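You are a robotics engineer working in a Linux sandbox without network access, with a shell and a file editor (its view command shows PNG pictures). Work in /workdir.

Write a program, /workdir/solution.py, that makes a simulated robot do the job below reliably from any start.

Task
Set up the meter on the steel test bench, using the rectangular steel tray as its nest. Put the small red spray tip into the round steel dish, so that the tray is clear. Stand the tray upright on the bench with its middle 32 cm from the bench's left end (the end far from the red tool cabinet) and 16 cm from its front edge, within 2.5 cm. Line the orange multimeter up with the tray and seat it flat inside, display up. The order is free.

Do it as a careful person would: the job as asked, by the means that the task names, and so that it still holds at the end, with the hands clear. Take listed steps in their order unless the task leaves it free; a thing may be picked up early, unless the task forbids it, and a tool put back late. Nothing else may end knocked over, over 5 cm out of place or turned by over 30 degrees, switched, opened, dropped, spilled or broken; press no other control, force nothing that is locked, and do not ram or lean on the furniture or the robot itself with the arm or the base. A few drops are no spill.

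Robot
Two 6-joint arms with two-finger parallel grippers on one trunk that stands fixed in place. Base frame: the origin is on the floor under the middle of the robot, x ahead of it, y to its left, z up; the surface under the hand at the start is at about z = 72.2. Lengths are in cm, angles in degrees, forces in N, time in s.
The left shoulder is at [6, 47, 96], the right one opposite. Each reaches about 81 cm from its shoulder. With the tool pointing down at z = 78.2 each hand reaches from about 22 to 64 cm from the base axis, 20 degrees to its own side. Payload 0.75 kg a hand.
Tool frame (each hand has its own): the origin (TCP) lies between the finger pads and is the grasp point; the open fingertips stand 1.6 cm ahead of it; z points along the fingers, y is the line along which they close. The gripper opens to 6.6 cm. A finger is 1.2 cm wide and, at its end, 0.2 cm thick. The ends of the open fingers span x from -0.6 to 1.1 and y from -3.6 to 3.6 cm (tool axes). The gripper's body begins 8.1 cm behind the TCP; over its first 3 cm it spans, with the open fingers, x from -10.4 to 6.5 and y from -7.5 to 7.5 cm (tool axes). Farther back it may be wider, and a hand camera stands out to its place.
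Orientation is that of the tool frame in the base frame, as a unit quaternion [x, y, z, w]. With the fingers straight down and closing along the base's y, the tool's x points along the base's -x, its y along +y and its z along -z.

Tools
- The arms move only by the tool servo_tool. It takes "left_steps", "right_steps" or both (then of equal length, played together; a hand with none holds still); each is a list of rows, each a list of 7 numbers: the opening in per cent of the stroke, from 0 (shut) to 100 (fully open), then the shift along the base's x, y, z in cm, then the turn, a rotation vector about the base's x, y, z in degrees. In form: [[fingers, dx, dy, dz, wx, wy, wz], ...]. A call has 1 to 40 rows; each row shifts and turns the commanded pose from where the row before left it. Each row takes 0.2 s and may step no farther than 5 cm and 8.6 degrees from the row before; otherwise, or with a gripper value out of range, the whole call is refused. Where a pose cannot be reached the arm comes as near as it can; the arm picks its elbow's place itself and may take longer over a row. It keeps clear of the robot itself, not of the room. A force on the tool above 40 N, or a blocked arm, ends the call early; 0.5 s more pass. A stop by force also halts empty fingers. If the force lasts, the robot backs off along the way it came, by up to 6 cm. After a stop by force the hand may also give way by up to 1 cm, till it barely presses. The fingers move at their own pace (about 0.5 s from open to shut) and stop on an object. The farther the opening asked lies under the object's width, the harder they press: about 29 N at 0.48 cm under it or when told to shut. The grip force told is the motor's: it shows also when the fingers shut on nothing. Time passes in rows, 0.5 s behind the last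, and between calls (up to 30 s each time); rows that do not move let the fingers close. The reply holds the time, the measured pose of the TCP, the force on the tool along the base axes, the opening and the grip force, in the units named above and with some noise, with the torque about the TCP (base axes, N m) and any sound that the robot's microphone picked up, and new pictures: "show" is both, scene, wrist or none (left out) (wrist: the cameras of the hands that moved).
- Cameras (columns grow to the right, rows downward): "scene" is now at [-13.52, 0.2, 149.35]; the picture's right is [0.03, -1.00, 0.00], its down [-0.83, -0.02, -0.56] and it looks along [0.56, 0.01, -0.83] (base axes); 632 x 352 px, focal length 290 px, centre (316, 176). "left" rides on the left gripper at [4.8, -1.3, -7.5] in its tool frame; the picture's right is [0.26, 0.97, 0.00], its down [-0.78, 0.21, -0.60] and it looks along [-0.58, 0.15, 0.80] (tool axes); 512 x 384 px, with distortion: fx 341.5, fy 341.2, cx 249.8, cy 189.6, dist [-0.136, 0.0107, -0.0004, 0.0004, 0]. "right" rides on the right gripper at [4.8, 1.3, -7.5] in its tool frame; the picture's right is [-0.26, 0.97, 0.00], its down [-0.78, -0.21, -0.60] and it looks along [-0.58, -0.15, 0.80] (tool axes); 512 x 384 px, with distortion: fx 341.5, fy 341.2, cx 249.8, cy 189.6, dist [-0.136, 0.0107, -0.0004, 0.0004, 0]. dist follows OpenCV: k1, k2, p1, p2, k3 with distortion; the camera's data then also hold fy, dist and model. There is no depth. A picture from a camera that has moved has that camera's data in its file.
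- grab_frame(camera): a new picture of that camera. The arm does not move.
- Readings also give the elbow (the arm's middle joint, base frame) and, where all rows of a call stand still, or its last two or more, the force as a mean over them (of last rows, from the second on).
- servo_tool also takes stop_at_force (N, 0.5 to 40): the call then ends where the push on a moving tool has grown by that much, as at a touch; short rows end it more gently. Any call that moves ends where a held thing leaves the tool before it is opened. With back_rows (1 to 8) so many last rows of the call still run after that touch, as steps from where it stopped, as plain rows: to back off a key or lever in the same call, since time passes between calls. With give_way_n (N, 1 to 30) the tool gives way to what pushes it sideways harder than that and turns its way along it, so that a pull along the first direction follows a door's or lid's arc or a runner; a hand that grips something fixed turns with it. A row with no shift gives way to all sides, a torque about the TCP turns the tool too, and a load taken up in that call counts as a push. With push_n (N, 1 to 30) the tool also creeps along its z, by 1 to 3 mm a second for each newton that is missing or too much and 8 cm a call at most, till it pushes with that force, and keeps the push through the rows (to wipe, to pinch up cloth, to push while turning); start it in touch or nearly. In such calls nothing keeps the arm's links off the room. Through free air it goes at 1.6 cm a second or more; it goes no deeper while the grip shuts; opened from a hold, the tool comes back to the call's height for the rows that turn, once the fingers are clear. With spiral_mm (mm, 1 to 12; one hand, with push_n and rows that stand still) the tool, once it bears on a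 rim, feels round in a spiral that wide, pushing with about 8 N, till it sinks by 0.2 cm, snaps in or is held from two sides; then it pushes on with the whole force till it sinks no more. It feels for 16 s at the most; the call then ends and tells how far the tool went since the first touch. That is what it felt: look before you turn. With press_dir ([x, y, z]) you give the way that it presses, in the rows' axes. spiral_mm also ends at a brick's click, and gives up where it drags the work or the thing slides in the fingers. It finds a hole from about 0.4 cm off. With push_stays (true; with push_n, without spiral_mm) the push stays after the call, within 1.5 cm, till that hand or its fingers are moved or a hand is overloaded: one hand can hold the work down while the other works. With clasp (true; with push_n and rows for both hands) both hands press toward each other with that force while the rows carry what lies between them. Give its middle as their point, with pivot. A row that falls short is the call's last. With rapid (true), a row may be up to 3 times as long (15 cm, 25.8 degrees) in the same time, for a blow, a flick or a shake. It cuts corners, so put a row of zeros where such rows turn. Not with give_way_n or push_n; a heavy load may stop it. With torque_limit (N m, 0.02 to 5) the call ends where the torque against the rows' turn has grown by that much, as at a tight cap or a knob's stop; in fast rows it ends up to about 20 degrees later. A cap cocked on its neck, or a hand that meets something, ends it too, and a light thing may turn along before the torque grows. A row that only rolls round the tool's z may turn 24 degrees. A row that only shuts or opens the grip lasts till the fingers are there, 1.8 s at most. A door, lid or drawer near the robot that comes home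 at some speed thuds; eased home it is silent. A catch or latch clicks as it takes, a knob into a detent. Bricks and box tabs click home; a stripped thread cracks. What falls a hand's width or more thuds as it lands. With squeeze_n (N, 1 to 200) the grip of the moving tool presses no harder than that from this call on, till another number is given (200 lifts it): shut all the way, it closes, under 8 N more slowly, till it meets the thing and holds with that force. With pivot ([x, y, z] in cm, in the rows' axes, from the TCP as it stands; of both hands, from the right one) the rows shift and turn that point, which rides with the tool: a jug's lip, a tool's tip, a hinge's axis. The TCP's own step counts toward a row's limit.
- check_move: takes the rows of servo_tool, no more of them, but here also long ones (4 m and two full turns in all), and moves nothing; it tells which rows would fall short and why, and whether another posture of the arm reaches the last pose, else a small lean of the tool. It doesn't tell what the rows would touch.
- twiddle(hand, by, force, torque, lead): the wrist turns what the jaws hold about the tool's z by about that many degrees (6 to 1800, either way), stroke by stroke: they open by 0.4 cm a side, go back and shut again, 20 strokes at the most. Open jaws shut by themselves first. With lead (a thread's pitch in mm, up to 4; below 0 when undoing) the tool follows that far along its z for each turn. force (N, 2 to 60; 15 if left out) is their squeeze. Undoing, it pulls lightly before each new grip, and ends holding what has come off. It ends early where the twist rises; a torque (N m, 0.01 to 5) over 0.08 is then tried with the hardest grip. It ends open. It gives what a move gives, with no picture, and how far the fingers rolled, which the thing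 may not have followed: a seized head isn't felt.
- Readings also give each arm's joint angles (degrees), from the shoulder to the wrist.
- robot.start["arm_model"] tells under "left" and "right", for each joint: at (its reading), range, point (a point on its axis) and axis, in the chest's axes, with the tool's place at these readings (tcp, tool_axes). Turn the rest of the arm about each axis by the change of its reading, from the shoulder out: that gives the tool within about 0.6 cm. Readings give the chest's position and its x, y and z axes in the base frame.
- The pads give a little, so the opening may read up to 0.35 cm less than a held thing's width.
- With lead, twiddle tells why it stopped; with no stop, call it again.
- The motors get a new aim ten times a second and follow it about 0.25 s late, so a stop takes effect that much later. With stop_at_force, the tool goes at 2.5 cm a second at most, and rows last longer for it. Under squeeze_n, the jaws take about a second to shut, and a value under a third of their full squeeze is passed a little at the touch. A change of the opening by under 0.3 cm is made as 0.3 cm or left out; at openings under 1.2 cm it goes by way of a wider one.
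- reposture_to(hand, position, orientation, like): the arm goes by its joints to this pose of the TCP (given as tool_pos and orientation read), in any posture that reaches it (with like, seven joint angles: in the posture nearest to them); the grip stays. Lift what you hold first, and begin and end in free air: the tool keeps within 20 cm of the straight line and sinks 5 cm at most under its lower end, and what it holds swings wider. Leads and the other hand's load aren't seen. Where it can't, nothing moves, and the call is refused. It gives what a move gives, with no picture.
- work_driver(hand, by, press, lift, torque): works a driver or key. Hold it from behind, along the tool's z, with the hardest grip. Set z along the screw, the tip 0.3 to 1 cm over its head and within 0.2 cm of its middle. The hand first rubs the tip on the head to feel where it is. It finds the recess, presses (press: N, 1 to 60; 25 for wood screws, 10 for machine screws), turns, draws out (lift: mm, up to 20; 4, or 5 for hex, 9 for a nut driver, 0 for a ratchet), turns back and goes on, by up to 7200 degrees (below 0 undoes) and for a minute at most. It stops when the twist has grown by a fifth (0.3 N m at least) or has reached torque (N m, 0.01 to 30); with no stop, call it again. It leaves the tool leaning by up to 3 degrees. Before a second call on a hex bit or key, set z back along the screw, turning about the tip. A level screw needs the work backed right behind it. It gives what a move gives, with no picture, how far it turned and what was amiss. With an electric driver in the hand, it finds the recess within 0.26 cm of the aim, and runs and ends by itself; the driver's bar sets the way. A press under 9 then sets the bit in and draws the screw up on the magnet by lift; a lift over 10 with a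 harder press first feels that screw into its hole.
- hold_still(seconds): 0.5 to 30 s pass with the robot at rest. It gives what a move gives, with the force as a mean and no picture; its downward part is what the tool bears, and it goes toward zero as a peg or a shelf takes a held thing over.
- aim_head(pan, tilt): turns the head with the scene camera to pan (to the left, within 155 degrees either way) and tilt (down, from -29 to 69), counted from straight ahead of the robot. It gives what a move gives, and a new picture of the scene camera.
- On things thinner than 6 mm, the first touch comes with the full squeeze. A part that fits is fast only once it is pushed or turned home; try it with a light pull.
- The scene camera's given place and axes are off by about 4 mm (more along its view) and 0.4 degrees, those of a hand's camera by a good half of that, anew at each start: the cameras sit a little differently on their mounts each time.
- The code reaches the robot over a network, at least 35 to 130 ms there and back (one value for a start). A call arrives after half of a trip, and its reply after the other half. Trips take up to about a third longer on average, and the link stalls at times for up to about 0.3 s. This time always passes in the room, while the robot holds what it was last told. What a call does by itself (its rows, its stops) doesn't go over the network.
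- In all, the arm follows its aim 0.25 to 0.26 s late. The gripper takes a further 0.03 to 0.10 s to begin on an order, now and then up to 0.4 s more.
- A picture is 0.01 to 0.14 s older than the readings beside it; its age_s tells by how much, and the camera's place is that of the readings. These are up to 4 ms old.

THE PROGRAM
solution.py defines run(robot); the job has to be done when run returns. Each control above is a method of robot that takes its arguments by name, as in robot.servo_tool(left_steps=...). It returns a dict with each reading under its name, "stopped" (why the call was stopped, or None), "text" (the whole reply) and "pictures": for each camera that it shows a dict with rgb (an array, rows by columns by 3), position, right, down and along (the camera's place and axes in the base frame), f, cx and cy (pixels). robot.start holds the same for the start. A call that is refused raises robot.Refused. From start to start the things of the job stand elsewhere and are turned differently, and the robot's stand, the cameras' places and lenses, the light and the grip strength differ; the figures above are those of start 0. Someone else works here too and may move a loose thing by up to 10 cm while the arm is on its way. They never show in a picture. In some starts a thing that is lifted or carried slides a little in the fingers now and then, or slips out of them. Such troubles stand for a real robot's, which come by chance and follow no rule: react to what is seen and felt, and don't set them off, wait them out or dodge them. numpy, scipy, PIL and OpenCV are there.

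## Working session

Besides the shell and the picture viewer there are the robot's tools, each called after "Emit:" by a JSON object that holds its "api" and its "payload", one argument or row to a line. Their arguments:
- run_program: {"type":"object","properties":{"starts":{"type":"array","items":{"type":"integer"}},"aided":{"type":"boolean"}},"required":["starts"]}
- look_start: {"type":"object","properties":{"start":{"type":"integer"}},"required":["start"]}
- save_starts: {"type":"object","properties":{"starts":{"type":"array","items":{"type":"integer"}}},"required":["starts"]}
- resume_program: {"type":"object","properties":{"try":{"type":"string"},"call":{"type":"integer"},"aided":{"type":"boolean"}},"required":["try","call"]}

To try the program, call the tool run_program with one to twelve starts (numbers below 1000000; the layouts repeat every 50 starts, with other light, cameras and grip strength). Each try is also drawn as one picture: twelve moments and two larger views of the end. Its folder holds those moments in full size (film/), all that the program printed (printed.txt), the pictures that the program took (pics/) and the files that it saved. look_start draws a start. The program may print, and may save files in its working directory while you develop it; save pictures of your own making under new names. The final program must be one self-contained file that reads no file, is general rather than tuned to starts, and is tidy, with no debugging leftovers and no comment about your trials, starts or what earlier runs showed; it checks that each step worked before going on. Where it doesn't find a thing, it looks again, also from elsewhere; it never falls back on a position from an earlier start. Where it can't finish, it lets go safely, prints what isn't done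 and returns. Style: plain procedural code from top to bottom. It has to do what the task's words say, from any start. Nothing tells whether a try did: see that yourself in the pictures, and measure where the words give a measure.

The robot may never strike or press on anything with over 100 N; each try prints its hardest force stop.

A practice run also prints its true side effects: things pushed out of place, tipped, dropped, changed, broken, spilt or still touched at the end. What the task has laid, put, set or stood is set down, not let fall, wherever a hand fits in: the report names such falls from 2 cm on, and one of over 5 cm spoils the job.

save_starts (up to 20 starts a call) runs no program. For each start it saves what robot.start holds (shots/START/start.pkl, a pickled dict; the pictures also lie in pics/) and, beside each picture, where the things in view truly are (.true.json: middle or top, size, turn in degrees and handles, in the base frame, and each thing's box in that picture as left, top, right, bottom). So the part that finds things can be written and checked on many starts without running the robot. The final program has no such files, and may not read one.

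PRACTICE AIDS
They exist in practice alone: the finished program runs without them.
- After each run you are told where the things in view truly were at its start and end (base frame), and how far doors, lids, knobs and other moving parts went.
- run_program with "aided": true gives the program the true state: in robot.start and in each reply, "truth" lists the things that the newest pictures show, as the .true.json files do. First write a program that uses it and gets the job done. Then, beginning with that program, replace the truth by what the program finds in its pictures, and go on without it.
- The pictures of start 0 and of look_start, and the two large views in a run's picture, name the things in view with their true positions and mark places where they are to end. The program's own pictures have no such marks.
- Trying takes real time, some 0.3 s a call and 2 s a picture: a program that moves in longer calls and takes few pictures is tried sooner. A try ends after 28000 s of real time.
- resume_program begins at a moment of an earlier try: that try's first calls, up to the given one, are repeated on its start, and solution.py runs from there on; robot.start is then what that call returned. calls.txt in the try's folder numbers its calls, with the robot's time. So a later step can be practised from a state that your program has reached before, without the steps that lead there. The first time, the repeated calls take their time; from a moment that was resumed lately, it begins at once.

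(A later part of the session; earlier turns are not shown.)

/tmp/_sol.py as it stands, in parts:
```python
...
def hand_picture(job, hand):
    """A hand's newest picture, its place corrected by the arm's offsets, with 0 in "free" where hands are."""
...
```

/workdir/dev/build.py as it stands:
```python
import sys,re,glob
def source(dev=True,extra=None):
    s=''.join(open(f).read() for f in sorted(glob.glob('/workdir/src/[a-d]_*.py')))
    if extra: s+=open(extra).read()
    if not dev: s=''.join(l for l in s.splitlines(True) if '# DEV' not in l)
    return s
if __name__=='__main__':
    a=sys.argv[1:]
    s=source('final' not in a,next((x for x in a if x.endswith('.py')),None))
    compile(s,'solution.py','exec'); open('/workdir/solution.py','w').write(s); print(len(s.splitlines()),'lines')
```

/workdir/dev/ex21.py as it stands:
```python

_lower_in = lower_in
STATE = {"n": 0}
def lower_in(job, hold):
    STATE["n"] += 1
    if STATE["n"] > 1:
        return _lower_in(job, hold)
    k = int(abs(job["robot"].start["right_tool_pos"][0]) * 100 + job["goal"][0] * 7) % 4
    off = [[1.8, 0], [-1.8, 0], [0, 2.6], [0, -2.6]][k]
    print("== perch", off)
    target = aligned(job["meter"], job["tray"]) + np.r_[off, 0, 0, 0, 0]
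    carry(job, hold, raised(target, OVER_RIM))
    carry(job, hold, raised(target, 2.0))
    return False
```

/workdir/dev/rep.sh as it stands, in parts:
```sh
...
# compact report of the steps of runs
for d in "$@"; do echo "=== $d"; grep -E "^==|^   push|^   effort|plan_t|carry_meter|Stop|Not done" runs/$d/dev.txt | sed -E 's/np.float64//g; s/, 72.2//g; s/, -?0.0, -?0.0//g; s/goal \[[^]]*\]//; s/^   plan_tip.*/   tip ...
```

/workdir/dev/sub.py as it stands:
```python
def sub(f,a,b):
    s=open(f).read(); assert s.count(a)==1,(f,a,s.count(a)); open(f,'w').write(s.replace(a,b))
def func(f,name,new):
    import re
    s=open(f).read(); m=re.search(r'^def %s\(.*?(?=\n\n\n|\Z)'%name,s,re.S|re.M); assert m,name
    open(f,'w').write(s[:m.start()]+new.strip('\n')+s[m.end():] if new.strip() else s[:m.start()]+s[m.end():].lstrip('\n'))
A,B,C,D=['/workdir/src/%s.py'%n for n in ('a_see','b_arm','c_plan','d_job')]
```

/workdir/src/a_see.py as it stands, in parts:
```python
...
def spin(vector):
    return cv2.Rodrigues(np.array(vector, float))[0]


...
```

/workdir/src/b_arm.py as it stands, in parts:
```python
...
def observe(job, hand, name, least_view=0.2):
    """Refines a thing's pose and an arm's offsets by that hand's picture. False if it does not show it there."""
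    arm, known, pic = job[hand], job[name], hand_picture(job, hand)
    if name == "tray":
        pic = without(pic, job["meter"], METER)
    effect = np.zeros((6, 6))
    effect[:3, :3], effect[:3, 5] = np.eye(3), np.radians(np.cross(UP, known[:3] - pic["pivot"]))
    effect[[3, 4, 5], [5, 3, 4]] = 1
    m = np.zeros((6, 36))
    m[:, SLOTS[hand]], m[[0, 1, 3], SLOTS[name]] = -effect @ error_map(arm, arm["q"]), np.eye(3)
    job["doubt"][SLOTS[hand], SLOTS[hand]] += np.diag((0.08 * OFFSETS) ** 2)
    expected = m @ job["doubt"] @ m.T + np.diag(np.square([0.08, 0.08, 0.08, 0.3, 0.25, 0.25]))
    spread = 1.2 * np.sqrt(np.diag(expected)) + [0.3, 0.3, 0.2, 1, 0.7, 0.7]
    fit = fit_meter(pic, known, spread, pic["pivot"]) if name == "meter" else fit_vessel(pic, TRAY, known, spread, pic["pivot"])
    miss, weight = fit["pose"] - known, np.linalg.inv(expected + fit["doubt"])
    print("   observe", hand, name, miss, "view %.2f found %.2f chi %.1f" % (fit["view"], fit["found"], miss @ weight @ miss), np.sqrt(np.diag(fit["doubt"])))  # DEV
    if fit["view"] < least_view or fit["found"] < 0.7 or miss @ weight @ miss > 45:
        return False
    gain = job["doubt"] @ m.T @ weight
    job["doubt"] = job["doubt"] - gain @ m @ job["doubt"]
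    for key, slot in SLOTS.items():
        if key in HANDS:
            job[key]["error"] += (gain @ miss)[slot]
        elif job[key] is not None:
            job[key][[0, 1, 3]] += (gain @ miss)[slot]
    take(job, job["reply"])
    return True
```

Emit:
{"api": "run_program", "payload": {
  "starts": [110,111,114,115,116,119],
  "aided": true
}}

```text
start 110: the program ran to its end; ended at 244 s after 83 calls; force stops 0; side effects: none; picture: runs/036_start110/film.png
truly, at the start (base frame, cm): red spray tip middle [40.3, 22.0, 74.0], turned -90.0 degrees; parts dish top [60.3, 7.0, 73.6], turned -90.0 degrees; steel drip tray middle [40.3, 22.0, 73.9], turned -90.0 degrees; the steel test bench top [37.0, 15.0, 72.2], turned -90.0 degrees; orange multimeter middle [40.3, -8.0, 75.0], turned -90.0 degrees; drip tray top [40.3, 22.0, 72.6], turned -90.0 degrees; steel parts dish middle [60.3, 7.0, 74.3], turned -90.0 degrees; drive isolator middle [68.6, -11.1, 120.9], turned to 0.0 degrees (shut 0.0, open 90.0)
truly, at the end (base frame, cm): red spray tip middle [58.6, 8.4, 75.0], turned -71.0 degrees; parts dish top [60.3, 7.0, 73.6], turned -90.0 degrees; steel drip tray middle [31.2, 9.5, 73.9], turned -89.0 degrees; the steel test bench top [37.0, 15.0, 72.2], turned -90.0 degrees; orange multimeter middle [31.7, 7.7, 77.0], turned -89.0 degrees; motor shaft middle [27.8, -59.4, 83.5], turned to 0.0 degrees (shut 0.0, open 360.0); brass hose nipple middle [22.0, -36.2, 73.9], turned -50.0 degrees; brass hose union middle [44.3, -39.4, 73.7], turned -110.0 degrees; speed dial of the drive middle [67.5, -59.6, 113.9], turned to 0.0 degrees (shut 0.0, open 240.0); run key of the drive middle [67.5, -58.4, 118.9], slid to -0.0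 (shut 0.0, open 0.4)
truly, parts that move: drive isolator turns from 0 (shut) to 90 (open) degrees: 0 at the start, 0 to 0 on the way, 0 at the end; motor shaft turns from 0 (shut) to 360 (open) degrees: 0 at the start, 0 to 0 on the way, 0 at the end; speed dial of the drive turns from 0 (shut) to 240 (open) degrees: 0 at the start, 0 to 0 on the way, 0 at the end; run key of the drive slides from 0 (shut) to 4 (open) mm: -0 at the start, -0 to -0 on the way, -0 at the end
TTTFFFFF Not done: the meter is not seated in the tray

start 111: the program ran to its end; ended at 249 s after 91 calls; force stops 0; side effects: none; picture: runs/036_start111/film.png
truly, at the start (base frame, cm): red spray tip middle [40.8, 17.0, 74.0], turned -90.0 degrees; parts dish top [60.8, 2.0, 73.6], turned -90.0 degrees; steel drip tray middle [40.8, 17.0, 73.9], turned -90.0 degrees; the steel test bench top [42.0, 10.0, 72.2], turned -90.0 degrees; orange multimeter middle [29.5, -17.2, 75.0], turned 154.0 degrees; drip tray top [40.8, 17.0, 72.6], turned -90.0 degrees; steel parts dish middle [60.8, 2.0, 74.3], turned -90.0 degrees; brass hose nipple middle [27.0, -41.2, 73.9], turned -50.0 degrees; black spray gun middle [54.1, -28.7, 73.8], turned -80.0 degrees
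truly, at the end (base frame, cm): red spray tip middle [60.6, 2.9, 75.0], turned -30.0 degrees; parts dish top [60.8, 2.0, 73.6], turned -90.0 degrees; steel drip tray middle [36.6, 4.9, 73.9], turned -91.0 degrees; the steel test bench top [42.0, 10.0, 72.2], turned -90.0 degrees; orange multimeter middle [38.6, 4.9, 77.1], turned 88.0 degrees; brass hose nipple middle [27.0, -41.2, 73.9], turned -50.0 degrees; motor shaft middle [32.8, -64.4, 83.5], turned to 0.0 degrees (shut 0.0, open 360.0); brass hose union middle [44.8, -44.4, 73.7], turned -110.0 degrees; black spray gun middle [54.1, -28.7, 73.8], turned -80.0 degrees
truly, parts that move: motor shaft turns from 0 (shut) to 360 (open) degrees: 0 at the start, 0 to 0 on the way, 0 at the end
TTTTFFFFF Not done: the meter is not seated in the tray

start 114: the program ran to its end; ended at 254 s after 91 calls; force stops 0; side effects: none; picture: runs/036_start114/film.png
truly, at the start (base frame, cm): red spray tip middle [37.0, 17.8, 74.0], turned -90.0 degrees; parts dish top [57.0, 9.0, 73.6], turned -160.0 degrees; steel drip tray middle [37.0, 17.8, 73.9], turned -90.0 degrees; the steel test bench top [42.0, 15.0, 72.2], turned -90.0 degrees; orange multimeter middle [30.3, -13.5, 75.0], turned -150.0 degrees; drip tray top [37.0, 17.8, 72.6], turned -90.0 degrees; brass hose nipple middle [27.0, -36.2, 73.9], turned -50.0 degrees; black spray gun middle [50.3, -27.9, 73.8], turned -80.0 degrees; steel parts dish middle [57.0, 9.0, 74.3], turned -160.0 degrees; black filter housing middle [67.0, -22.6, 76.6], turned -90.0 degrees
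truly, at the end (base frame, cm): red spray tip middle [56.7, 9.7, 75.0], turned -27.0 degrees; parts dish top [57.0, 9.0, 73.6], turned -160.0 degrees; steel drip tray middle [36.5, 10.2, 73.9], turned -90.0 degrees; the steel test bench top [42.0, 15.0, 72.2], turned -90.0 degrees; orange multimeter middle [38.6, 10.2, 77.1], turned -90.0 degrees; motor shaft middle [32.8, -59.4, 83.5], turned to 0.0 degrees (shut 0.0, open 360.0); brass hose nipple middle [27.0, -36.2, 73.9], turned -50.0 degrees; brass hose union middle [41.0, -43.6, 73.7], turned -110.0 degrees; black spray gun middle [50.3, -27.9, 73.8], turned -80.0 degrees
truly, parts that move: motor shaft turns from 0 (shut) to 360 (open) degrees: 0 at the start, 0 to 0 on the way, 0 at the end
TTTTFFFFF Not done: the meter is not seated in the tray

start 115: the program ran to its end; ended at 248 s after 92 calls; force stops 0; side effects: none; picture: runs/036_start115/film.png
truly, at the start (base frame, cm): red spray tip middle [37.0, 26.3, 74.0], turned -90.0 degrees; parts dish top [58.0, 10.3, 73.6], turned 54.0 degrees; steel drip tray middle [37.0, 26.3, 73.9], turned -90.0 degrees; the steel test bench top [42.0, 15.0, 72.2], turned -90.0 degrees; orange multimeter middle [30.2, -10.9, 75.0], turned 67.0 degrees; drip tray top [37.0, 26.3, 72.6], turned -90.0 degrees; black spray gun middle [50.3, -19.4, 73.8], turned -80.0 degrees; steel parts dish middle [58.0, 10.3, 74.3], turned 54.0 degrees; brass hose union middle [41.0, -35.1, 73.7], turned -110.0 degrees; black filter housing middle [67.0, -14.1, 76.6], turned -90.0 degrees; brass hose nipple middle [27.0, -36.2, 73.9], turned -50.0 degrees
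truly, at the end (base frame, cm): red spray tip middle [57.6, 11.9, 75.0], turned -105.0 degrees; parts dish top [58.0, 10.3, 73.6], turned 54.0 degrees; steel drip tray middle [37.6, 9.9, 73.9], turned -90.0 degrees; the steel test bench top [42.0, 15.0, 72.2], turned -90.0 degrees; orange multimeter middle [39.7, 10.1, 77.1], turned 89.0 degrees; motor shaft middle [32.8, -59.4, 83.5], turned to 0.0 degrees (shut 0.0, open 360.0); brass hose nipple middle [27.0, -36.2, 73.9], turned -50.0 degrees; brass hose union middle [41.0, -35.1, 73.7], turned -110.0 degrees
truly, parts that move: motor shaft turns from 0 (shut) to 360 (open) degrees: 0 at the start, 0 to 0 on the way, 0 at the end
TTTTFFFFF Not done: the meter is not seated in the tray

start 116: the program ran to its end; ended at 283 s after 100 calls; force stops 0; side effects: none; picture: runs/036_start116/film.png
truly, at the start (base frame, cm): red spray tip middle [37.0, 17.2, 74.0], turned -90.0 degrees; parts dish top [55.1, -4.9, 73.6], turned 87.0 degrees; steel drip tray middle [37.0, 17.2, 73.9], turned -90.0 degrees; the steel test bench top [42.0, 15.0, 72.2], turned -90.0 degrees; orange multimeter middle [32.2, -8.9, 75.0], turned 12.0 degrees; drip tray top [37.0, 17.2, 72.6], turned -90.0 degrees; steel parts dish middle [55.1, -4.9, 74.3], turned 87.0 degrees; brass hose nipple middle [27.0, -36.2, 73.9], turned -50.0 degrees
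truly, at the end (base frame, cm): red spray tip middle [54.9, -4.9, 75.0], turned -113.0 degrees; parts dish top [55.1, -4.9, 73.6], turned 87.0 degrees; steel drip tray middle [36.5, 10.1, 73.9], turned -91.0 degrees; the steel test bench top [42.0, 15.0, 72.2], turned -90.0 degrees; orange multimeter middle [38.6, 10.0, 77.1], turned 87.0 degrees; motor shaft middle [32.8, -59.4, 83.5], turned to 0.0 degrees (shut 0.0, open 360.0); brass hose nipple middle [27.0, -36.2, 73.9], turned -50.0 degrees; brass hose union middle [41.0, -44.2, 73.7], turned -110.0 degrees; black spray gun middle [50.3, -28.5, 73.8], turned -80.0 degrees
truly, parts that move: motor shaft turns from 0 (shut) to 360 (open) degrees: 0 at the start, 0 to 0 on the way, 0 at the end
TTTTTFFFFF Not done: the meter is not seated in the tray

start 119: the program ran to its end; ended at 282 s after 99 calls; force stops 0; side effects: none; picture: runs/036_start119/film.png
truly, at the start (base frame, cm): red spray tip middle [37.0, 20.9, 74.0], turned -90.0 degrees; parts dish top [57.5, 0.8, 73.6], turned 61.0 degrees; steel drip tray middle [37.0, 20.9, 73.9], turned -90.0 degrees; the steel test bench top [42.0, 10.0, 72.2], turned -90.0 degrees; orange multimeter middle [32.7, -17.3, 75.0], turned -164.0 degrees; drip tray top [37.0, 20.9, 72.6], turned -90.0 degrees; steel parts dish middle [57.5, 0.8, 74.3], turned 61.0 degrees; black spray gun middle [50.3, -24.8, 73.8], turned -80.0 degrees; brass hose union middle [41.0, -40.5, 73.7], turned -110.0 degrees; brass hose nipple middle [27.0, -41.2, 73.9], turned -50.0 degrees; black filter housing middle [67.0, -19.5, 76.6], turned -90.0 degrees
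truly, at the end (base frame, cm): red spray tip middle [57.5, 0.7, 75.0], turned -32.0 degrees; parts dish top [57.5, 0.8, 73.6], turned 61.0 degrees; steel drip tray middle [36.7, 2.9, 73.9], turned -89.0 degrees; the steel test bench top [42.0, 10.0, 72.2], turned -90.0 degrees; orange multimeter middle [37.2, 1.6, 76.9], turned -90.0 degrees; brass hose nipple middle [27.0, -41.2, 73.9], turned -50.0 degrees; motor shaft middle [32.8, -64.4, 83.5], turned to 0.0 degrees (shut 0.0, open 360.0); brass hose union middle [41.0, -40.5, 73.7], turned -110.0 degrees; black spray gun middle [50.3, -24.8, 73.8], turned -80.0 degrees
truly, parts that move: motor shaft turns from 0 (shut) to 360 (open) degrees: 0 at the start, 0 to 0 on the way, 0 at the end
TTTTTFFFFF Not done: the meter is not seated in the tray
```

```bash
cd /workdir; for s in 110 111 114 115 116 119; do echo "--- $s"; awk '/== perch/{p=1} p' runs/036_start$s/dev.txt | grep -v "^   #\|vessels\|^   tip" | sed -E 's/tip\([^)]*\)//; s/np.float64//g; s/goal \[[^]]*\]//; s/dish \[[^]]*\]//; s/tip \[[^]]*\]//' | tr -s ' ' | cut -c1-190 | sed -n '1p;3,14p'; done
```

```text
--- 110
== perch [0, -2.6]
 carry [0.47 0.45 0.7 1.88 0. 0. ] width 9.59 tray(31.2 10.0 73.9 -90 0) meter(31.8 7.9 77.7 -88 11)
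== done False
 meter [ 32.78 9.48 72.2 -84.24 -0. 0. ] 1.0 0.7307692307692307
 meter [ 32.88 8.27 72.52 -89.17 -16.79 -1.42] 1.0 0.9769230769230769
 observe left tray [ 0.04 -0.4 0.07 0.23 -0.51 0.01] view 0.35 found 0.96 chi 2.6 [0.9 1.04 1.28 0.65 3.45 3.09]
 see_meter [ 31.66 7.83 74.01 -88.79 -21.13 -0.59] 1.0 0.9923076923076923 [0.18 0.17 0.18 0.41 1.72 1.31]
== t 148.6 [] meter [31.7, 7.8, 74.0, -88.8, -21.1, -0.6] tray [31.1, 10.8, 72.2, 90.3, -0.0, 0.0] tray(31.2 9.5 73.9 -89 0) meter(31.7 7.7 77.0 -89 21)
 carry_meter [0.63] {'left': (-89.70311023974469), 'right': (90.29688976025531)}
 observe left meter [-0.01 0.47 -0.08 0.1 0.35 0.11] view 1.00 found 0.17 chi 1.9 [2.59 1.24 1.36 2.72 3.67 3.69]
 observe right meter [ 0.38 -0.44 -0.08 -0.17 -0.27 -0.25] view 0.91 found 0.31 chi 2.0 [1. 1.67 1.11 3.51 3.11 2.68]
== done False
 meter [ 32.8 9.48 72.2 275.71 -0. 0. ] 1.0 0.7461538461538462
--- 111
== perch [1.8, 0]
 carry [ 0.08 0.02 0.25 -1.35 0. 0. ] width 10.04 tray(36.6 4.9 73.9 -91 0) meter(38.7 5.0 77.1 88 13)
== done False
 meter [38.57 5.19 72.2 89.24 0. -0. ] 1.0 0.9
 observe left tray [-0.13 0.2 0.07 0.1 -0.05 -0.11] view 0.45 found 0.97 chi 0.8 [0.59 0.65 0.73 0.5 2.57 2.04]
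 see_meter [ 39. 5.05 74.12 88.32 -0.2 -12.5 ] 1.0 1.0 [0.12 0.13 0.13 0.38 1.12 0.85]
== t 166.9 [] meter [39.0, 5.1, 74.1, 88.3, -0.2, -12.5] tray [36.4, 5.1, 72.2, 89.1, -0.0, 0.0] tray(36.6 4.9 73.9 -91 0) meter(38.6 4.9 77.1 88 12)
 carry_meter [0.17] {'left': (-90.92898819938686), 'right': (84.07101180061314)}
 observe left meter [-3.22 0.07 -1.27 -0.68 1.52 0.86] view 1.00 found 0.88 chi 108.7 [0.1 0.1 0.65 0.69 1.37 0.9 ]
 observe right meter [-3.24 0.03 -1.32 0.28 -0.45 0.64] view 1.00 found 1.00 chi 85.5 [0.09 0.11 0.35 0.65 0.69 0.71]
== done False
 meter [38.57 5.18 72.2 89.06 0. -0. ] 1.0 0.9
 observe left tray [-0.03 0.05 0.05 0.06 -0.09 -0.15] view 0.60 found 0.93 chi 0.2 [0.36 0.62 0.72 0.47 2.43 1.23]
--- 114
== perch [1.8, 0]
 carry [ 0.28 0.08 0.18 -0.21 0. 0. ] width 9.70 tray(36.5 10.2 73.9 -90 0) meter(38.7 10.2 77.2 -90 12)
== done False
 meter [ 40.79 10.5 72.2 -89.63 0. -0. ] 1.0 0.7769230769230769
 meter [ 39.99 10.53 73.18 -90.05 1.77 -11.33] 1.0 1.0
 observe left tray [-1.75 -0.22 0.05 -1.74 -0.39 0.37] view 0.46 found 1.00 chi 10.5 [0.73 0.72 0.76 0.47 2.77 2.57]
 see_meter [ 39.83 10.34 74.08 -89.92 0.04 -13.21] 1.0 1.0 [0.13 0.12 0.12 0.44 1.09 1.05]
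== t 167.1 [] meter [39.8, 10.3, 74.1, -89.9, 0.0, -13.2] tray [37.0, 10.4, 72.2, 90.1, -0.0, 0.0] tray(36.5 10.2 73.9 -90 0) meter(38.6 10.2 77.1 -90 13)
 carry_meter [1.17] {'left': (-89.87978290985843), 'right': (80.12021709014157)}
 observe left meter [-3.37 0.06 -1.21 -1.22 1.45 2.6 ] view 1.00 found 0.86 chi 143.0 [0.16 0.13 0.76 0.86 1.28 1.49]
 observe right meter [-0.3 -0.34 -0.53 -0.53 -1.67 0.5 ] view 0.97 found 0.52 chi 14.0 [0.35 0.18 0.74 1.65 1.23 1.66]
== done False
 meter [ 40.79 10.5 72.2 -89.58 0. -0. ] 1.0 0.7769230769230769
--- 115
== perch [1.8, 0]
 carry [ 0.2 0.14 0.11 -0.99 0. 0. ] width 9.83 tray(37.6 9.9 73.9 -90 0) meter(39.7 10.1 77.1 89 13)
== done False
 meter [40.48 10.24 72.2 90.61 0. 0. ] 1.0 0.8846153846153846
 observe left tray [-0.24 0.09 0. 0.11 -0.12 -0.78] view 0.51 found 0.96 chi 0.7 [0.4 0.64 0.69 0.75 2.58 1.39]
 see_meter [ 40.7 9.94 74.13 89.53 -0.09 -12.66] 1.0 1.0 [0.13 0.14 0.13 0.38 1.27 0.84]
== t 164.0 [] meter [40.7, 9.9, 74.1, 89.5, -0.1, -12.7] tray [37.9, 9.8, 72.2, 89.6, -0.0, -0.0] tray(37.6 9.9 73.9 -90 0) meter(39.7 10.1 77.1 89 13)
 carry_meter [1.2] {'left': (-90.4452367886337), 'right': (79.5547632113663)}
 observe left meter [-0.47 0.39 0.11 0.07 0.01 -0.53] view 1.00 found 0.31 chi 3.9 [0.21 0.41 0.81 1.38 1.55 1.7 ]
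 observe right meter [-3. -0.02 -1.49 -0.01 -0.73 0.35] view 1.00 found 1.00 chi 61.2 [0.08 0.11 0.35 0.63 0.65 0.66]
== done False
 meter [40.48 10.24 72.2 90.59 0. 0. ] 1.0 0.8769230769230769
 observe left tray [-0.19 0.07 0.05 0.32 -0.13 -0.69] view 0.56 found 0.96 chi 0.8 [0.36 0.64 0.64 0.6 2.45 1.23]
--- 116
== perch [1.8, 0]
 carry [ 0.28 -0.03 0.2 -1.21 0. 0. ] width 9.80 tray(36.5 10.1 73.9 -91 0) meter(38.7 10.1 77.1 88 12)
== done False
 meter [38.94 11.14 72.2 89.21 0. -0. ] 1.0 0.7923076923076923
 meter [ 40.15 10.95 73.36 87.28 -0.37 -13.62] 1.0 1.0
 observe left tray [-0.14 0.12 0.09 0.14 -0.11 0.03] view 0.47 found 1.00 chi 0.6 [0.59 0.62 0.61 0.49 2.4 2.09]
 see_meter [ 39.28 10.75 74.09 87.64 0.18 -12.36] 1.0 0.9769230769230769 [0.15 0.15 0.14 0.39 1.31 0.94]
== t 196.4 [] meter [39.3, 10.7, 74.1, 87.6, 0.2, -12.4] tray [36.4, 10.9, 72.2, 89.3, -0.0, -0.0] tray(36.5 10.1 73.9 -91 0) meter(38.6 10.0 77.1 87 13)
 carry_meter [1.13] {'left': (-90.73150256815393), 'right': (84.26849743184607)}
 observe left meter [-0.45 1.27 0.11 0.25 -0.04 -1.17] view 1.00 found 0.42 chi 17.3 [0.18 0.31 0.74 0.92 1.34 1.47]
 observe right meter [-3.22 0.02 -1.39 0.11 -0.99 0.2 ] view 1.00 found 1.00 chi 87.1 [0.1 0.11 0.32 0.64 0.61 0.69]
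== done False
 meter [38.94 11.14 72.2 89.26 0. -0. ] 1.0 0.7923076923076923
--- 119
== perch [0, -2.6]
 carry [0.36 0.28 0.49 0.81 0. 0. ] width 10.13 tray(36.7 3.4 73.9 -89 0) meter(37.3 1.8 77.6 -90 11)
== done False
 meter [ 38.36 1.61 72.2 271.78 -0. 0. ] 1.0 0.7923076923076923
 meter [ 37.85 0.3 73.01 -90.29 -16.92 -0.79] 1.0 1.0
 observe left tray [ 0.16 0.42 0.09 0.99 -0.16 -0.21] view 0.37 found 1.00 chi 1.1 [0.94 0.65 0.78 0.58 2.66 3.19]
 see_meter [ 36.93 -0.02 74.19 -90.58 -20.85 0.25] 1.0 0.9846153846153847 [0.11 0.15 0.12 0.36 1.76 0.8 ]
== t 195.3 [] meter [36.9, -0.0, 74.2, -90.6, -20.8, 0.2] tray [36.4, 2.4, 72.2, 90.8, -0.0, 0.0] tray(36.7 2.9 73.9 -89 0) meter(37.2 1.6 76.9 -90 21)
 carry_meter [0.64] {'left': (-89.21352760671526), 'right': (90.78647239328474)}
 observe left meter [-0.04 0.03 0.16 -0.31 -0.7 -0.13] view 0.99 found 0.29 chi 1.4 [0.85 0.24 1.02 2.02 2.29 2.23]
 observe right meter [ 0.28 -0.84 -0.16 -0.2 -1.02 -0.14] view 0.74 found 0.29 chi 5.7 [0.46 1.41 0.9 3.42 3.38 2.13]
== done False
 meter [ 38.29 1.62 72.2 -88.25 -0. -0. ] 1.0 0.7846153846153846
```

```bash
cd /workdir; cat > /tmp/e6.py <<'EOF'
import sys; sys.path.insert(0,'dev')
from sub import *
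sub(B,'''    arm, known, pic = job[hand], job[name], hand_picture(job, hand)
''','''    arm, known, pic = job[hand], job[name].copy(), hand_picture(job, hand)
    known[:3] = pic["pivot"] + (known[:3] - pic["pivot"]) @ spin(np.radians([*known[4:], 0]))
''')
EOF
python3 /tmp/e6.py; python3 dev/build.py dev/ex21.py
```

```text
1434 lines
```

Emit:
{"api": "run_program", "payload": {
  "starts": [110,111,114,119],
  "aided": true
}}

```text
start 110: the program ran to its end; ended at 581 s after 232 calls; force stops 5, the hardest at 40 N; side effects: none; picture: runs/037_start110/film.png
truly, at the start (base frame, cm): red spray tip middle [40.3, 22.0, 74.0], turned -90.0 degrees; parts dish top [60.3, 7.0, 73.6], turned -90.0 degrees; steel drip tray middle [40.3, 22.0, 73.9], turned -90.0 degrees; the steel test bench top [37.0, 15.0, 72.2], turned -90.0 degrees; orange multimeter middle [40.3, -8.0, 75.0], turned -90.0 degrees; drip tray top [40.3, 22.0, 72.6], turned -90.0 degrees; steel parts dish middle [60.3, 7.0, 74.3], turned -90.0 degrees; drive isolator middle [68.6, -11.1, 120.9], turned to 0.0 degrees (shut 0.0, open 90.0)
truly, at the end (base frame, cm): red spray tip middle [58.5, 8.8, 75.0], turned -70.0 degrees; parts dish top [60.3, 7.0, 73.6], turned -90.0 degrees; steel drip tray middle [31.9, -8.4, 73.9], turned -96.0 degrees; the steel test bench top [37.0, 15.0, 72.2], turned -90.0 degrees; orange multimeter middle [31.7, -8.6, 76.9], turned -91.0 degrees; motor shaft middle [27.8, -59.4, 83.5], turned to 0.0 degrees (shut 0.0, open 360.0); brass hose nipple middle [22.0, -36.2, 73.9], turned -50.0 degrees; brass hose union middle [44.3, -39.4, 73.7], turned -110.0 degrees; speed dial of the drive middle [67.5, -59.6, 113.9],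 turned to 0.0 degrees (shut 0.0, open 240.0)
truly, parts that move: drive isolator turns from 0 (shut) to 90 (open) degrees: 0 at the start, 0 to 0 on the way, 0 at the end; motor shaft turns from 0 (shut) to 360 (open) degrees: 0 at the start, 0 to 0 on the way, 0 at the end; speed dial of the drive turns from 0 (shut) to 240 (open) degrees: 0 at the start, 0 to 0 on the way, 0 at the end; run key of the drive slides from 0 (shut) to 4 (open) mm: -0 at the start, -0 to -0 on the way, -0 at the end
TTTFSFSFTSFSFFTFSF Not done: the tray was not found

start 111: the program ran to its end; ended at 248 s after 96 calls; force stops 1, the hardest at 40 N; side effects: none; picture: runs/037_start111/film.png
truly, at the start (base frame, cm): red spray tip middle [40.8, 17.0, 74.0], turned -90.0 degrees; parts dish top [60.8, 2.0, 73.6], turned -90.0 degrees; steel drip tray middle [40.8, 17.0, 73.9], turned -90.0 degrees; the steel test bench top [42.0, 10.0, 72.2], turned -90.0 degrees; orange multimeter middle [29.5, -17.2, 75.0], turned 154.0 degrees; drip tray top [40.8, 17.0, 72.6], turned -90.0 degrees; steel parts dish middle [60.8, 2.0, 74.3], turned -90.0 degrees; brass hose nipple middle [27.0, -41.2, 73.9], turned -50.0 degrees; black spray gun middle [54.1, -28.7, 73.8], turned -80.0 degrees
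truly, at the end (base frame, cm): red spray tip middle [60.6, 2.8, 75.0], turned -28.0 degrees; parts dish top [60.8, 2.0, 73.6], turned -90.0 degrees; steel drip tray middle [35.8, 3.9, 73.9], turned -90.0 degrees; the steel test bench top [42.0, 10.0, 72.2], turned -90.0 degrees; orange multimeter middle [35.6, 3.8, 75.4], turned 89.0 degrees; brass hose nipple middle [27.0, -41.2, 73.9], turned -50.0 degrees; motor shaft middle [32.8, -64.4, 83.5], turned to 0.0 degrees (shut 0.0, open 360.0); brass hose union middle [44.8, -44.4, 73.7], turned -110.0 degrees; black spray gun middle [54.1, -28.7, 73.8], turned -80.0 degrees
truly, parts that move: motor shaft turns from 0 (shut) to 360 (open) degrees: 0 at the start, 0 to 0 on the way, 0 at the end
TTTTFSFT Done.

start 114: the program ran to its end; ended at 693 s after 279 calls; force stops 1, the hardest at 40 N; side effects: none; picture: runs/037_start114/film.png
truly, at the start (base frame, cm): red spray tip middle [37.0, 17.8, 74.0], turned -90.0 degrees; parts dish top [57.0, 9.0, 73.6], turned -160.0 degrees; steel drip tray middle [37.0, 17.8, 73.9], turned -90.0 degrees; the steel test bench top [42.0, 15.0, 72.2], turned -90.0 degrees; orange multimeter middle [30.3, -13.5, 75.0], turned -150.0 degrees; drip tray top [37.0, 17.8, 72.6], turned -90.0 degrees; brass hose nipple middle [27.0, -36.2, 73.9], turned -50.0 degrees; black spray gun middle [50.3, -27.9, 73.8], turned -80.0 degrees; steel parts dish middle [57.0, 9.0, 74.3], turned -160.0 degrees; black filter housing middle [67.0, -22.6, 76.6], turned -90.0 degrees
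truly, at the end (base frame, cm): red spray tip middle [55.8, 10.6, 75.0], turned -31.0 degrees; parts dish top [57.0, 9.0, 73.6], turned -160.0 degrees; steel drip tray middle [30.2, -7.9, 73.9], turned -91.0 degrees; the steel test bench top [42.0, 15.0, 72.2], turned -90.0 degrees; orange multimeter middle [29.6, -8.7, 75.4], turned -91.0 degrees; motor shaft middle [32.8, -59.4, 83.5], turned to 0.0 degrees (shut 0.0, open 360.0); brass hose nipple middle [27.0, -36.2, 73.9], turned -50.0 degrees; brass hose union middle [41.0, -43.6, 73.7], turned -110.0 degrees; black spray gun middle [50.3, -27.9, 73.8], turned -80.0 degrees
truly, parts that move: motor shaft turns from 0 (shut) to 360 (open) degrees: 0 at the start, 0 to 0 on the way, 0 at the end
FTTTTTFSFTTTTTTTTTFFF Not done: the tray is not in its place

start 119: the program ran to its end; ended at 320 s after 111 calls; force stops 0; side effects: none; picture: runs/037_start119/film.png
truly, at the start (base frame, cm): red spray tip middle [37.0, 20.9, 74.0], turned -90.0 degrees; parts dish top [57.5, 0.8, 73.6], turned 61.0 degrees; steel drip tray middle [37.0, 20.9, 73.9], turned -90.0 degrees; the steel test bench top [42.0, 10.0, 72.2], turned -90.0 degrees; orange multimeter middle [32.7, -17.3, 75.0], turned -164.0 degrees; drip tray top [37.0, 20.9, 72.6], turned -90.0 degrees; steel parts dish middle [57.5, 0.8, 74.3], turned 61.0 degrees; black spray gun middle [50.3, -24.8, 73.8], turned -80.0 degrees; brass hose union middle [41.0, -40.5, 73.7], turned -110.0 degrees; brass hose nipple middle [27.0, -41.2, 73.9], turned -50.0 degrees; black filter housing middle [67.0, -19.5, 76.6], turned -90.0 degrees
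truly, at the end (base frame, cm): red spray tip middle [57.8, 0.5, 75.0], turned -34.0 degrees; parts dish top [57.5, 0.8, 73.6], turned 61.0 degrees; steel drip tray middle [36.7, 3.9, 73.9], turned -91.0 degrees; the steel test bench top [42.0, 10.0, 72.2], turned -90.0 degrees; orange multimeter middle [37.1, 2.1, 77.0], turned -91.0 degrees; brass hose nipple middle [27.0, -41.2, 73.9], turned -50.0 degrees; motor shaft middle [32.8, -64.4, 83.5], turned to 0.0 degrees (shut 0.0, open 360.0); brass hose union middle [41.0, -40.5, 73.7], turned -110.0 degrees; black spray gun middle [50.3, -24.8, 73.8], turned -80.0 degrees
truly, parts that move: motor shaft turns from 0 (shut) to 360 (open) degrees: 0 at the start, 0 to 0 on the way, 0 at the end
FTTTTTTFFFFF Not done: the meter is not seated in the tray
```

```bash
cd /workdir; for s in 110 114 119; do echo "--- $s"; awk '/== perch/{p=1} p' runs/037_start$s/dev.txt | grep -v "vessels\|^   tip\|^   meter" | sed -E 's/tip\([^)]*\)//; s/np.float64//g; s/goal \[[^]]*\]//; s/dish \[[^]]*\]//; s/tip \[[^]]*\]//; s/(chi [0-9.]*) .*/\1/' | tr -s ' ' | cut -c1-170 | sed -n '11,46p'; done
```

```text
--- 110
 observe left tray [ 0.14 0.13 -0.03 1.01 0.22 0.08] view 0.28 found 0.88 chi 1.2
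 see_meter [ 29.45 11.01 73.97 271.71 -0.55 11.39] 0.9769230769230769 0.7559055118110236 [0.19 0.18 0.27 0.51 1.23 1.11]
 #55 l [0.04 0.18 0.45] [ 0. 89. 5.] F7
== t 148.7 [] meter [29.4, 11.0, 74.0, 271.7, -0.5, 11.4] tray [31.5, 11.0, 72.2, 91.3, 0.0, -0.0] tray(31.3 10.3 73.9 -88 0) meter(29.9 10.4 77.0 -88 12)
 carry_meter [0.28] {'left': (-88.65728251266762), 'right': (91.34271748733238)}
 #56 l [-0.02 0.16 0.05] [ 6. 50. -34.] F10 r [ 0.14 -0.23 0.13] [ 7. 64. -27.] F13
 observe left meter [-0.14 -0.08 0.08 -0.02 0.06 0.37] view 0.98 found 0.86 chi 0.4
 observe right meter [-0.01 0.2 0.08 -0.06 0.32 0.54] view 0.91 found 0.91 chi 1.4
 #57 l [-0.14 0.08 -0.21] [ 91. 44. -50.] F7 r [ 0.01 -0.18 -0.19] [ 85. 33. -17.] F5
 observe left meter [-0.17 0.01 0.28 -0.1 0.32 0.24] view 0.78 found 0.82 chi 0.9
 observe right meter [-0.26 0. 0.09 0.19 -0.02 0.37] view 0.78 found 0.79 chi 1.4
 #58 l [-0.13 0.08 -0.13] [102. 44. -62.] F12 r [ 0.04 -0.13 -0.09] [ 94. 32. -26.] F14
 observe left meter [-0.11 0.03 0.28 0.04 0.37 0.26] view 0.78 found 0.85 chi 1.4
 observe right meter [-0.08 -0.04 0.16 0.05 -0.06 0.4 ] view 0.78 found 0.85 chi 0.8
 #59 l [-0.15 0.1 -0.18] [105. 44. -65.] F10 r [ 0.05 -0.13 0.04] [ 96. 32. -28.] F13
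 #60 l [-0.14 0.04 -0.06] [107. 44. -65.] F13 r [ 0.02 -0.07 -0.1 ] [ 96. 31. -28.] F14
 #61 r [-0.13 0.2 -0.02] [ 95. 31. -26.] F25
 hold [ 0.43 0.22 3.23 -361.3 0. 0. ] width 9.85 [ 29.33 11.03 73.97 271.69 -0.55 11.39] tray(31.3 10.3 73.9 -88 0) meter(30.3 10.4 77.0 -88 12)
 #64 l [-0.05 -0.13 0.44] [101. 42. -58.] F23 r [-0.01 -0.16 -0.28] [ 89. 31. -20.] F15
 carry [ 0.03 0.16 -0.08 -0.05 0. 0. ] width 9.85 tray(31.3 10.3 73.9 -88 0) meter(29.7 10.5 79.5 -88 13)
 see_meter [ 29.1 11.09 76.63 271.16 -3.8 11.55] 0.7538461538461538 0.9897959183673469 [0.15 0.15 0.14 0.5 0.53 0.59]
 see_meter [ 29.09 10.9 76.53 271.12 -4.31 11.3 ] 0.7461538461538462 0.979381443298969 [0.15 0.16 0.16 0.5 0.56 0.59]
 hold [ 0.04 0.22 3.18 -360.84 0. 0. ] width 9.85 [ 29.14 10.98 76.54 271.19 -4.1 11.35] tray(31.3 10.3 73.9 -88 0) meter(29.7 10.5 79.5 -88 13)
 #65 l [-0. -0.1 0.19] [103. 42. -60.] F23 r [ 0.03 -0.09 -0.1 ] [ 92. 30. -22.] F16
 carry [-0. 0.1 -0.05 -0.05 0. 0. ] width 9.85 tray(31.3 10.3 73.9 -88 0) meter(29.1 10.4 79.5 -88 12)
 #66 l [-0.22 0.13 -0.28] [104. 40. -55.] F28 r [-0.2 0.15 0.45] [ 95. 33. -28.] F17
 carry [ 0.21 -0.17 -0.09 -0.54 0. 0. ] width 9.89 tray(31.7 8.1 73.9 -90 0) meter(29.9 6.5 79.4 -89 14)
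 #67 l [-0.09 0.12 -0.26] [103. 36. -51.] F30 r [-0.11 0.09 -0.01] [ 98. 36. -34.] F16
 carry [ 0.1 -0.11 0.13 -0.49 0. 0. ] width 9.84 tray(32.0 4.2 73.9 -90 0) meter(30.4 2.7 79.6 -89 13)
 #68 l [-0.04 0.16 -0.32] [100. 34. -44.] F29 r [-0.06 0.18 0.18] [ 99. 39. -40.] F18
 carry [ 0.07 -0.18 0.07 -0.27 0. 0. ] width 9.85 tray(32.6 0.6 73.9 -94 0) meter(31.0 -1.1 79.6 -90 13)
 #69 l [-0.14 0.03 -0.03] [ 96. 31. -36.] F33 r [-0.19 0.01 0.07] [ 97. 42. -43.] F18
 carry [ 0.19 -0.03 -0.02 0.22 0. 0. ] width 9.84 tray(33.1 -3.0 73.9 -96 0) meter(31.7 -4.7 79.5 -89 12)
 #70 l [-0.01 0.08 -0.17] [ 90. 29. -27.] F34 r [-0.13 0.08 0.01] [ 95. 45. -47.] F18
 carry [ 0.09 -0.08 0.08 0.56 0. 0. ] width 9.83 tray(33.8 -6.5 73.9 -102 0) meter(32.2 -8.6 79.6 -89 12)
 #71 l [-0.19 -0.04 0.1 ] [ 95. 30. -33.] F26 r [-0.15 0. -0.2 ] [ 99. 46. -52.] F28
--- 114
 observe left tray [ 0.06 0.04 0.09 -0.18 -0.08 0.12] view 0.46 found 1.00 chi 0.2
 see_meter [ 39.63 9.89 74. -89.91 -0.33 -13.29] 0.9923076923076923 1.0 [0.16 0.14 0.14 0.45 1.28 1.13]
 #76 l [0.15 0.09 0.05] [-3. 90. 5.] F7
== t 206.5 [] meter [39.6, 9.9, 74.0, -89.9, -0.3, -13.3] tray [36.6, 10.1, 72.2, 90.3, 0.0, -0.0] tray(36.6 10.0 73.9 -89 0) meter(38.8 9.9 77.1 -90 13)
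 carry_meter [1.03] {'left': (-89.73514975763186), 'right': (85.26485024236814)}
 #77 l [-0.12 0.38 -0.11] [-6. 33. 4.] F7 r [-0.07 0.15 0.36] [ 2. 66. -20.] F21
 observe left meter [ 0.1 0.02 0.13 0.09 -0.04 0.26] view 1.00 found 0.98 chi 0.3
 observe right meter [-0.08 -0.02 0.28 -0.12 0.69 0.63] view 1.00 found 0.98 chi 4.5
 #78 l [0.15 0.14 0.11] [ 74. 50. -37.] F5 r [-0.1 -0.38 -0.08] [72. 32. -1.] F5
 observe left meter [-0.12 -0.06 0.3 -0.16 0.03 0.42] view 0.77 found 1.00 chi 2.1
 observe right meter [-0.08 0.02 0.11 0.48 0.48 0.71] view 0.75 found 1.00 chi 1.9
 #79 l [0.17 0.26 0.12] [ 81. 48. -45.] F14 r [ 0.04 -0.11 0.02] [78. 30. -8.] F16
 observe left meter [-0.08 0.08 0.21 0.03 0.45 0.29] view 0.77 found 0.99 chi 1.3
 observe right meter [-0.1 0. 0.1 0.27 0.16 0.48] view 0.75 found 1.00 chi 1.2
 #80 l [-0.01 0.33 -0.1 ] [ 83. 48. -47.] F10 r [-0.03 -0.15 -0.08] [79. 30. -9.] F17
 #81 l [ 0.18 0.22 -0.14] [ 83. 47. -46.] F13 r [ 0.12 0.05 -0. ] [80. 30. -9.] F18
 #82 r [-0.17 0.25 0.14] [77. 30. -6.] F22
 hold [ 0.28 -0.01 3.19 1.9 0. 0. ] width 9.78 [ 39.6 9.86 74. -89.89 -0.33 -13.29] tray(36.7 10.0 73.9 -89 0) meter(38.9 10.0 77.1 -89 13)
 #85 l [-0.1 -0.08 0.41] [ 79. 48. -40.] F20 r [-0.34 -0.13 -0.93] [71. 31. 0.] F15
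 carry [0.23 0.12 0.26 2. 0. 0. ] width 9.79 tray(36.7 10.0 73.9 -89 0) meter(40.0 10.0 79.6 -89 19)
 see_meter [ 40.67 9.51 76.66 -87.61 -12.05 -14.28] 0.6923076923076923 0.9888888888888889 [0.09 0.09 0.05 0.29 0.62 0.53]
 see_meter [ 40.78 9.36 76.63 -87.58 -12.62 -14.33] 0.7230769230769231 1.0 [0.13 0.13 0.11 0.45 0.46 0.56]
 hold [ 0.12 -0.12 3.48 1.62 0. 0. ] width 9.79 [ 40.75 9.42 76.63 -87.61 -12.42 -14.39] tray(36.7 10.0 73.9 -89 0) meter(40.0 10.0 79.6 -89 19)
 #86 l [-0.09 0.08 -0.19] [ 77. 48. -38.] F20 r [-0.09 0.1 0.18] [70. 32. 1.] F33
 carry [ 0.09 -0.1 0. 0.04 0. 0. ] width 9.81 tray(36.7 10.0 73.9 -89 0) meter(40.9 9.4 79.6 -89 14)
 #87 l [-0.35 0.66 -1.09] [ 82. 44. -36.] F23 r [0.38 0.19 2.08] [ 81. 32. -12.] F33
 carry [-0.03 -0.51 -0.49 -4.99 0. 0. ] width 9.83 tray(35.7 7.8 73.9 -93 0) meter(38.9 5.6 78.7 -93 24)
Stopped: stopped in row 8 (right hand): the force on the tool passed its limit at 40 N (the readings are from after the stop); the commanded pose is now the measured one
 carry [-0.26 -0.3 -0.62 -6.08 0. 0. ] width 9.87 tray(33.5 3.9 73.9 -94 0) meter(36.5 2.5 77.2 -95 13)
 #89 l [ 0.21 -0.04 0.46] [ 85. 41. -36.] F16 r [0.05 0.11 0.52] [ 90. 33. -25.] F17
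 #90 l [ 0.21 -0.13 0.51] [ 75. 44. -25.] F16 r [0.11 0.06 0.51] [ 80. 36. -14.] F18
== done False
 #91 l [-0. -0.05 0. ] [-3. 91. 6.] F7 r [0.13 0.08 0.63] [-3. 92. 25.] F7
 #93 l [ 0.04 -0.35 0.08] [-3. 69. 1.] F12
 observe left tray [ 0.24 -0. 0.09 -0.66 0.12 -0.56] view 0.49 found 0.16 chi 1.9
 #94 l [-0.17 -0.52 0.12] [-3. 75. 1.] F17
--- 119
 observe left tray [ 0.02 0.34 -0.04 -0.18 0.07 -0.18] view 0.36 found 1.00 chi 0.5
 see_meter [ 36.77 0.37 74.2 269.23 -21.79 0.26] 1.0 0.9923076923076923 [0.15 0.16 0.17 0.4 1.76 1.15]
 #83 l [0.05 0.16 0.13] [-2. 85. 8.] F9
== t 233.7 [] meter [36.8, 0.4, 74.2, 269.2, -21.8, 0.3] tray [36.3, 3.2, 72.2, 89.2, 0.0, -0.0] tray(36.7 3.9 73.9 -91 0) meter(37.1 2.1 77.0 -91 21)
 carry_meter [0.45] {'left': (-90.77957376791043), 'right': (89.22042623208957)}
 #84 l [ 0.06 0.29 -0. ] [-5. 30. 8.] F8 r [0.23 0.19 0.21] [-9. 32. 10.] F6
 observe left meter [ 0.1 -0.16 0.06 0.17 0.15 -0.17] view 0.97 found 0.97 chi 0.4
 observe right meter [-0.04 -0.02 0.18 0.15 1.04 0.45] view 1.00 found 0.68 chi 2.8
 #85 l [ 0.03 -0.07 0.06] [-5. 30. 7.] F14 r [ 0.23 -0.14 0.03] [-9. 32. 10.] F14
 #86 l [ 0.07 -0.12 0.06] [-3. 41. 3.] F10 r [ 0.14 -0.29 0.04] [-8. 43. 7.] F9
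== done False
 #87 l [ 0.3 -0.08 0.2 ] [-2. 86. 7.] F13 r [0.14 0.04 0.21] [-5. 91. 22.] F8
 #89 l [-0.21 -0.06 -0.07] [-2. 69. 4.] F16
 observe left tray [-0.05 0.04 -0.01 -0.01 -0.07 -0.09] view 0.36 found 1.00 chi 0.0
 see_meter [ 36.65 0.38 74.22 -90.79 -22.2 0.74] 1.0 0.9923076923076923 [0.11 0.16 0.12 0.38 1.92 0.86]
 #90 l [ 0.05 0.03 -0.17] [-2. 86. 8.] F7
== t 255.3 [] meter [36.7, 0.4, 74.2, -90.8, -22.2, 0.7] tray [36.2, 3.3, 72.2, 89.2, 0.0, -0.0] tray(36.7 3.9 73.9 -91 0) meter(37.1 2.1 77.0 -91 21)
 carry_meter [0.46] {'left': (-90.78682117207867), 'right': (89.21317882792133)}
 #91 l [-0.21 0.03 0.14] [-5. 30. 7.] F8 r [ 0.13 -0.11 0.18] [-9. 32. 10.] F7
 observe left meter [ 0.06 -0.22 -0.03 0.15 0.55 -0.58] view 0.99 found 0.96 chi 1.4
 observe right meter [-0.05 -0.08 -0. 0.27 1.38 0.04] view 1.00 found 0.68 chi 2.8
 #92 l [-0.33 0.06 -0.04] [-4. 30. 5.] F16 r [ 0.16 -0.18 0.02] [-9. 32. 10.] F15
 #93 l [-0.14 -0.06 -0.08] [-2. 41. 1.] F10 r [ 0.07 -0.06 -0.02] [-7. 42. 7.] F9
== done False
 #94 l [-0.22 0.03 0.23] [-2. 85. 8.] F13 r [ 0.37 -0.06 0.13] [-5. 91. 22.] F8
 #96 l [ 0.03 -0.05 0.11] [-2. 68. 4.] F17
 observe left tray [-0.07 0.04 -0.04 0.07 -0.1 -0.14] view 0.35 found 1.00 chi 0.0
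 see_meter [ 36.57 0.41 74.21 -90.66 -21.93 0.81] 1.0 0.9923076923076923 [0.11 0.14 0.11 0.37 1.69 0.82]
 #97 l [0.14 0.27 0.1 ] [-2. 86. 8.] F10
== t 277.0 [] meter [36.6, 0.4, 74.2, -90.7, -21.9, 0.8] tray [36.1, 3.3, 72.2, 89.3, 0.0, -0.0] tray(36.7 3.9 73.9 -91 0) meter(37.1 2.1 77.0 -91 21)
 carry_meter [0.45] {'left': (-90.66198005563596), 'right': (89.33801994436404)}
 #98 l [-0.05 0.35 0.02] [-5. 30. 8.] F7 r [ 0.1 -0.2 0.3] [-9. 32. 10.] F7
 observe left meter [ 0.05 -0.12 -0.06 0.17 0.25 -0.49] view 0.97 found 0.96 chi 0.7
 observe right meter [ 0.03 -0.11 0.04 0.19 1.18 -0.02] view 1.00 found 0.69 chi 2.4
 #99 l [-0.15 0.26 0. ] [-5. 30. 7.] F15 r [ 0.12 -0.26 0.16] [-9. 32. 10.] F15
 #100 l [ 0.05 0.04 -0.09] [-4. 42. 3.] F10 r [ 0.26 -0.05 0. ] [-8. 42. 7.] F8
```

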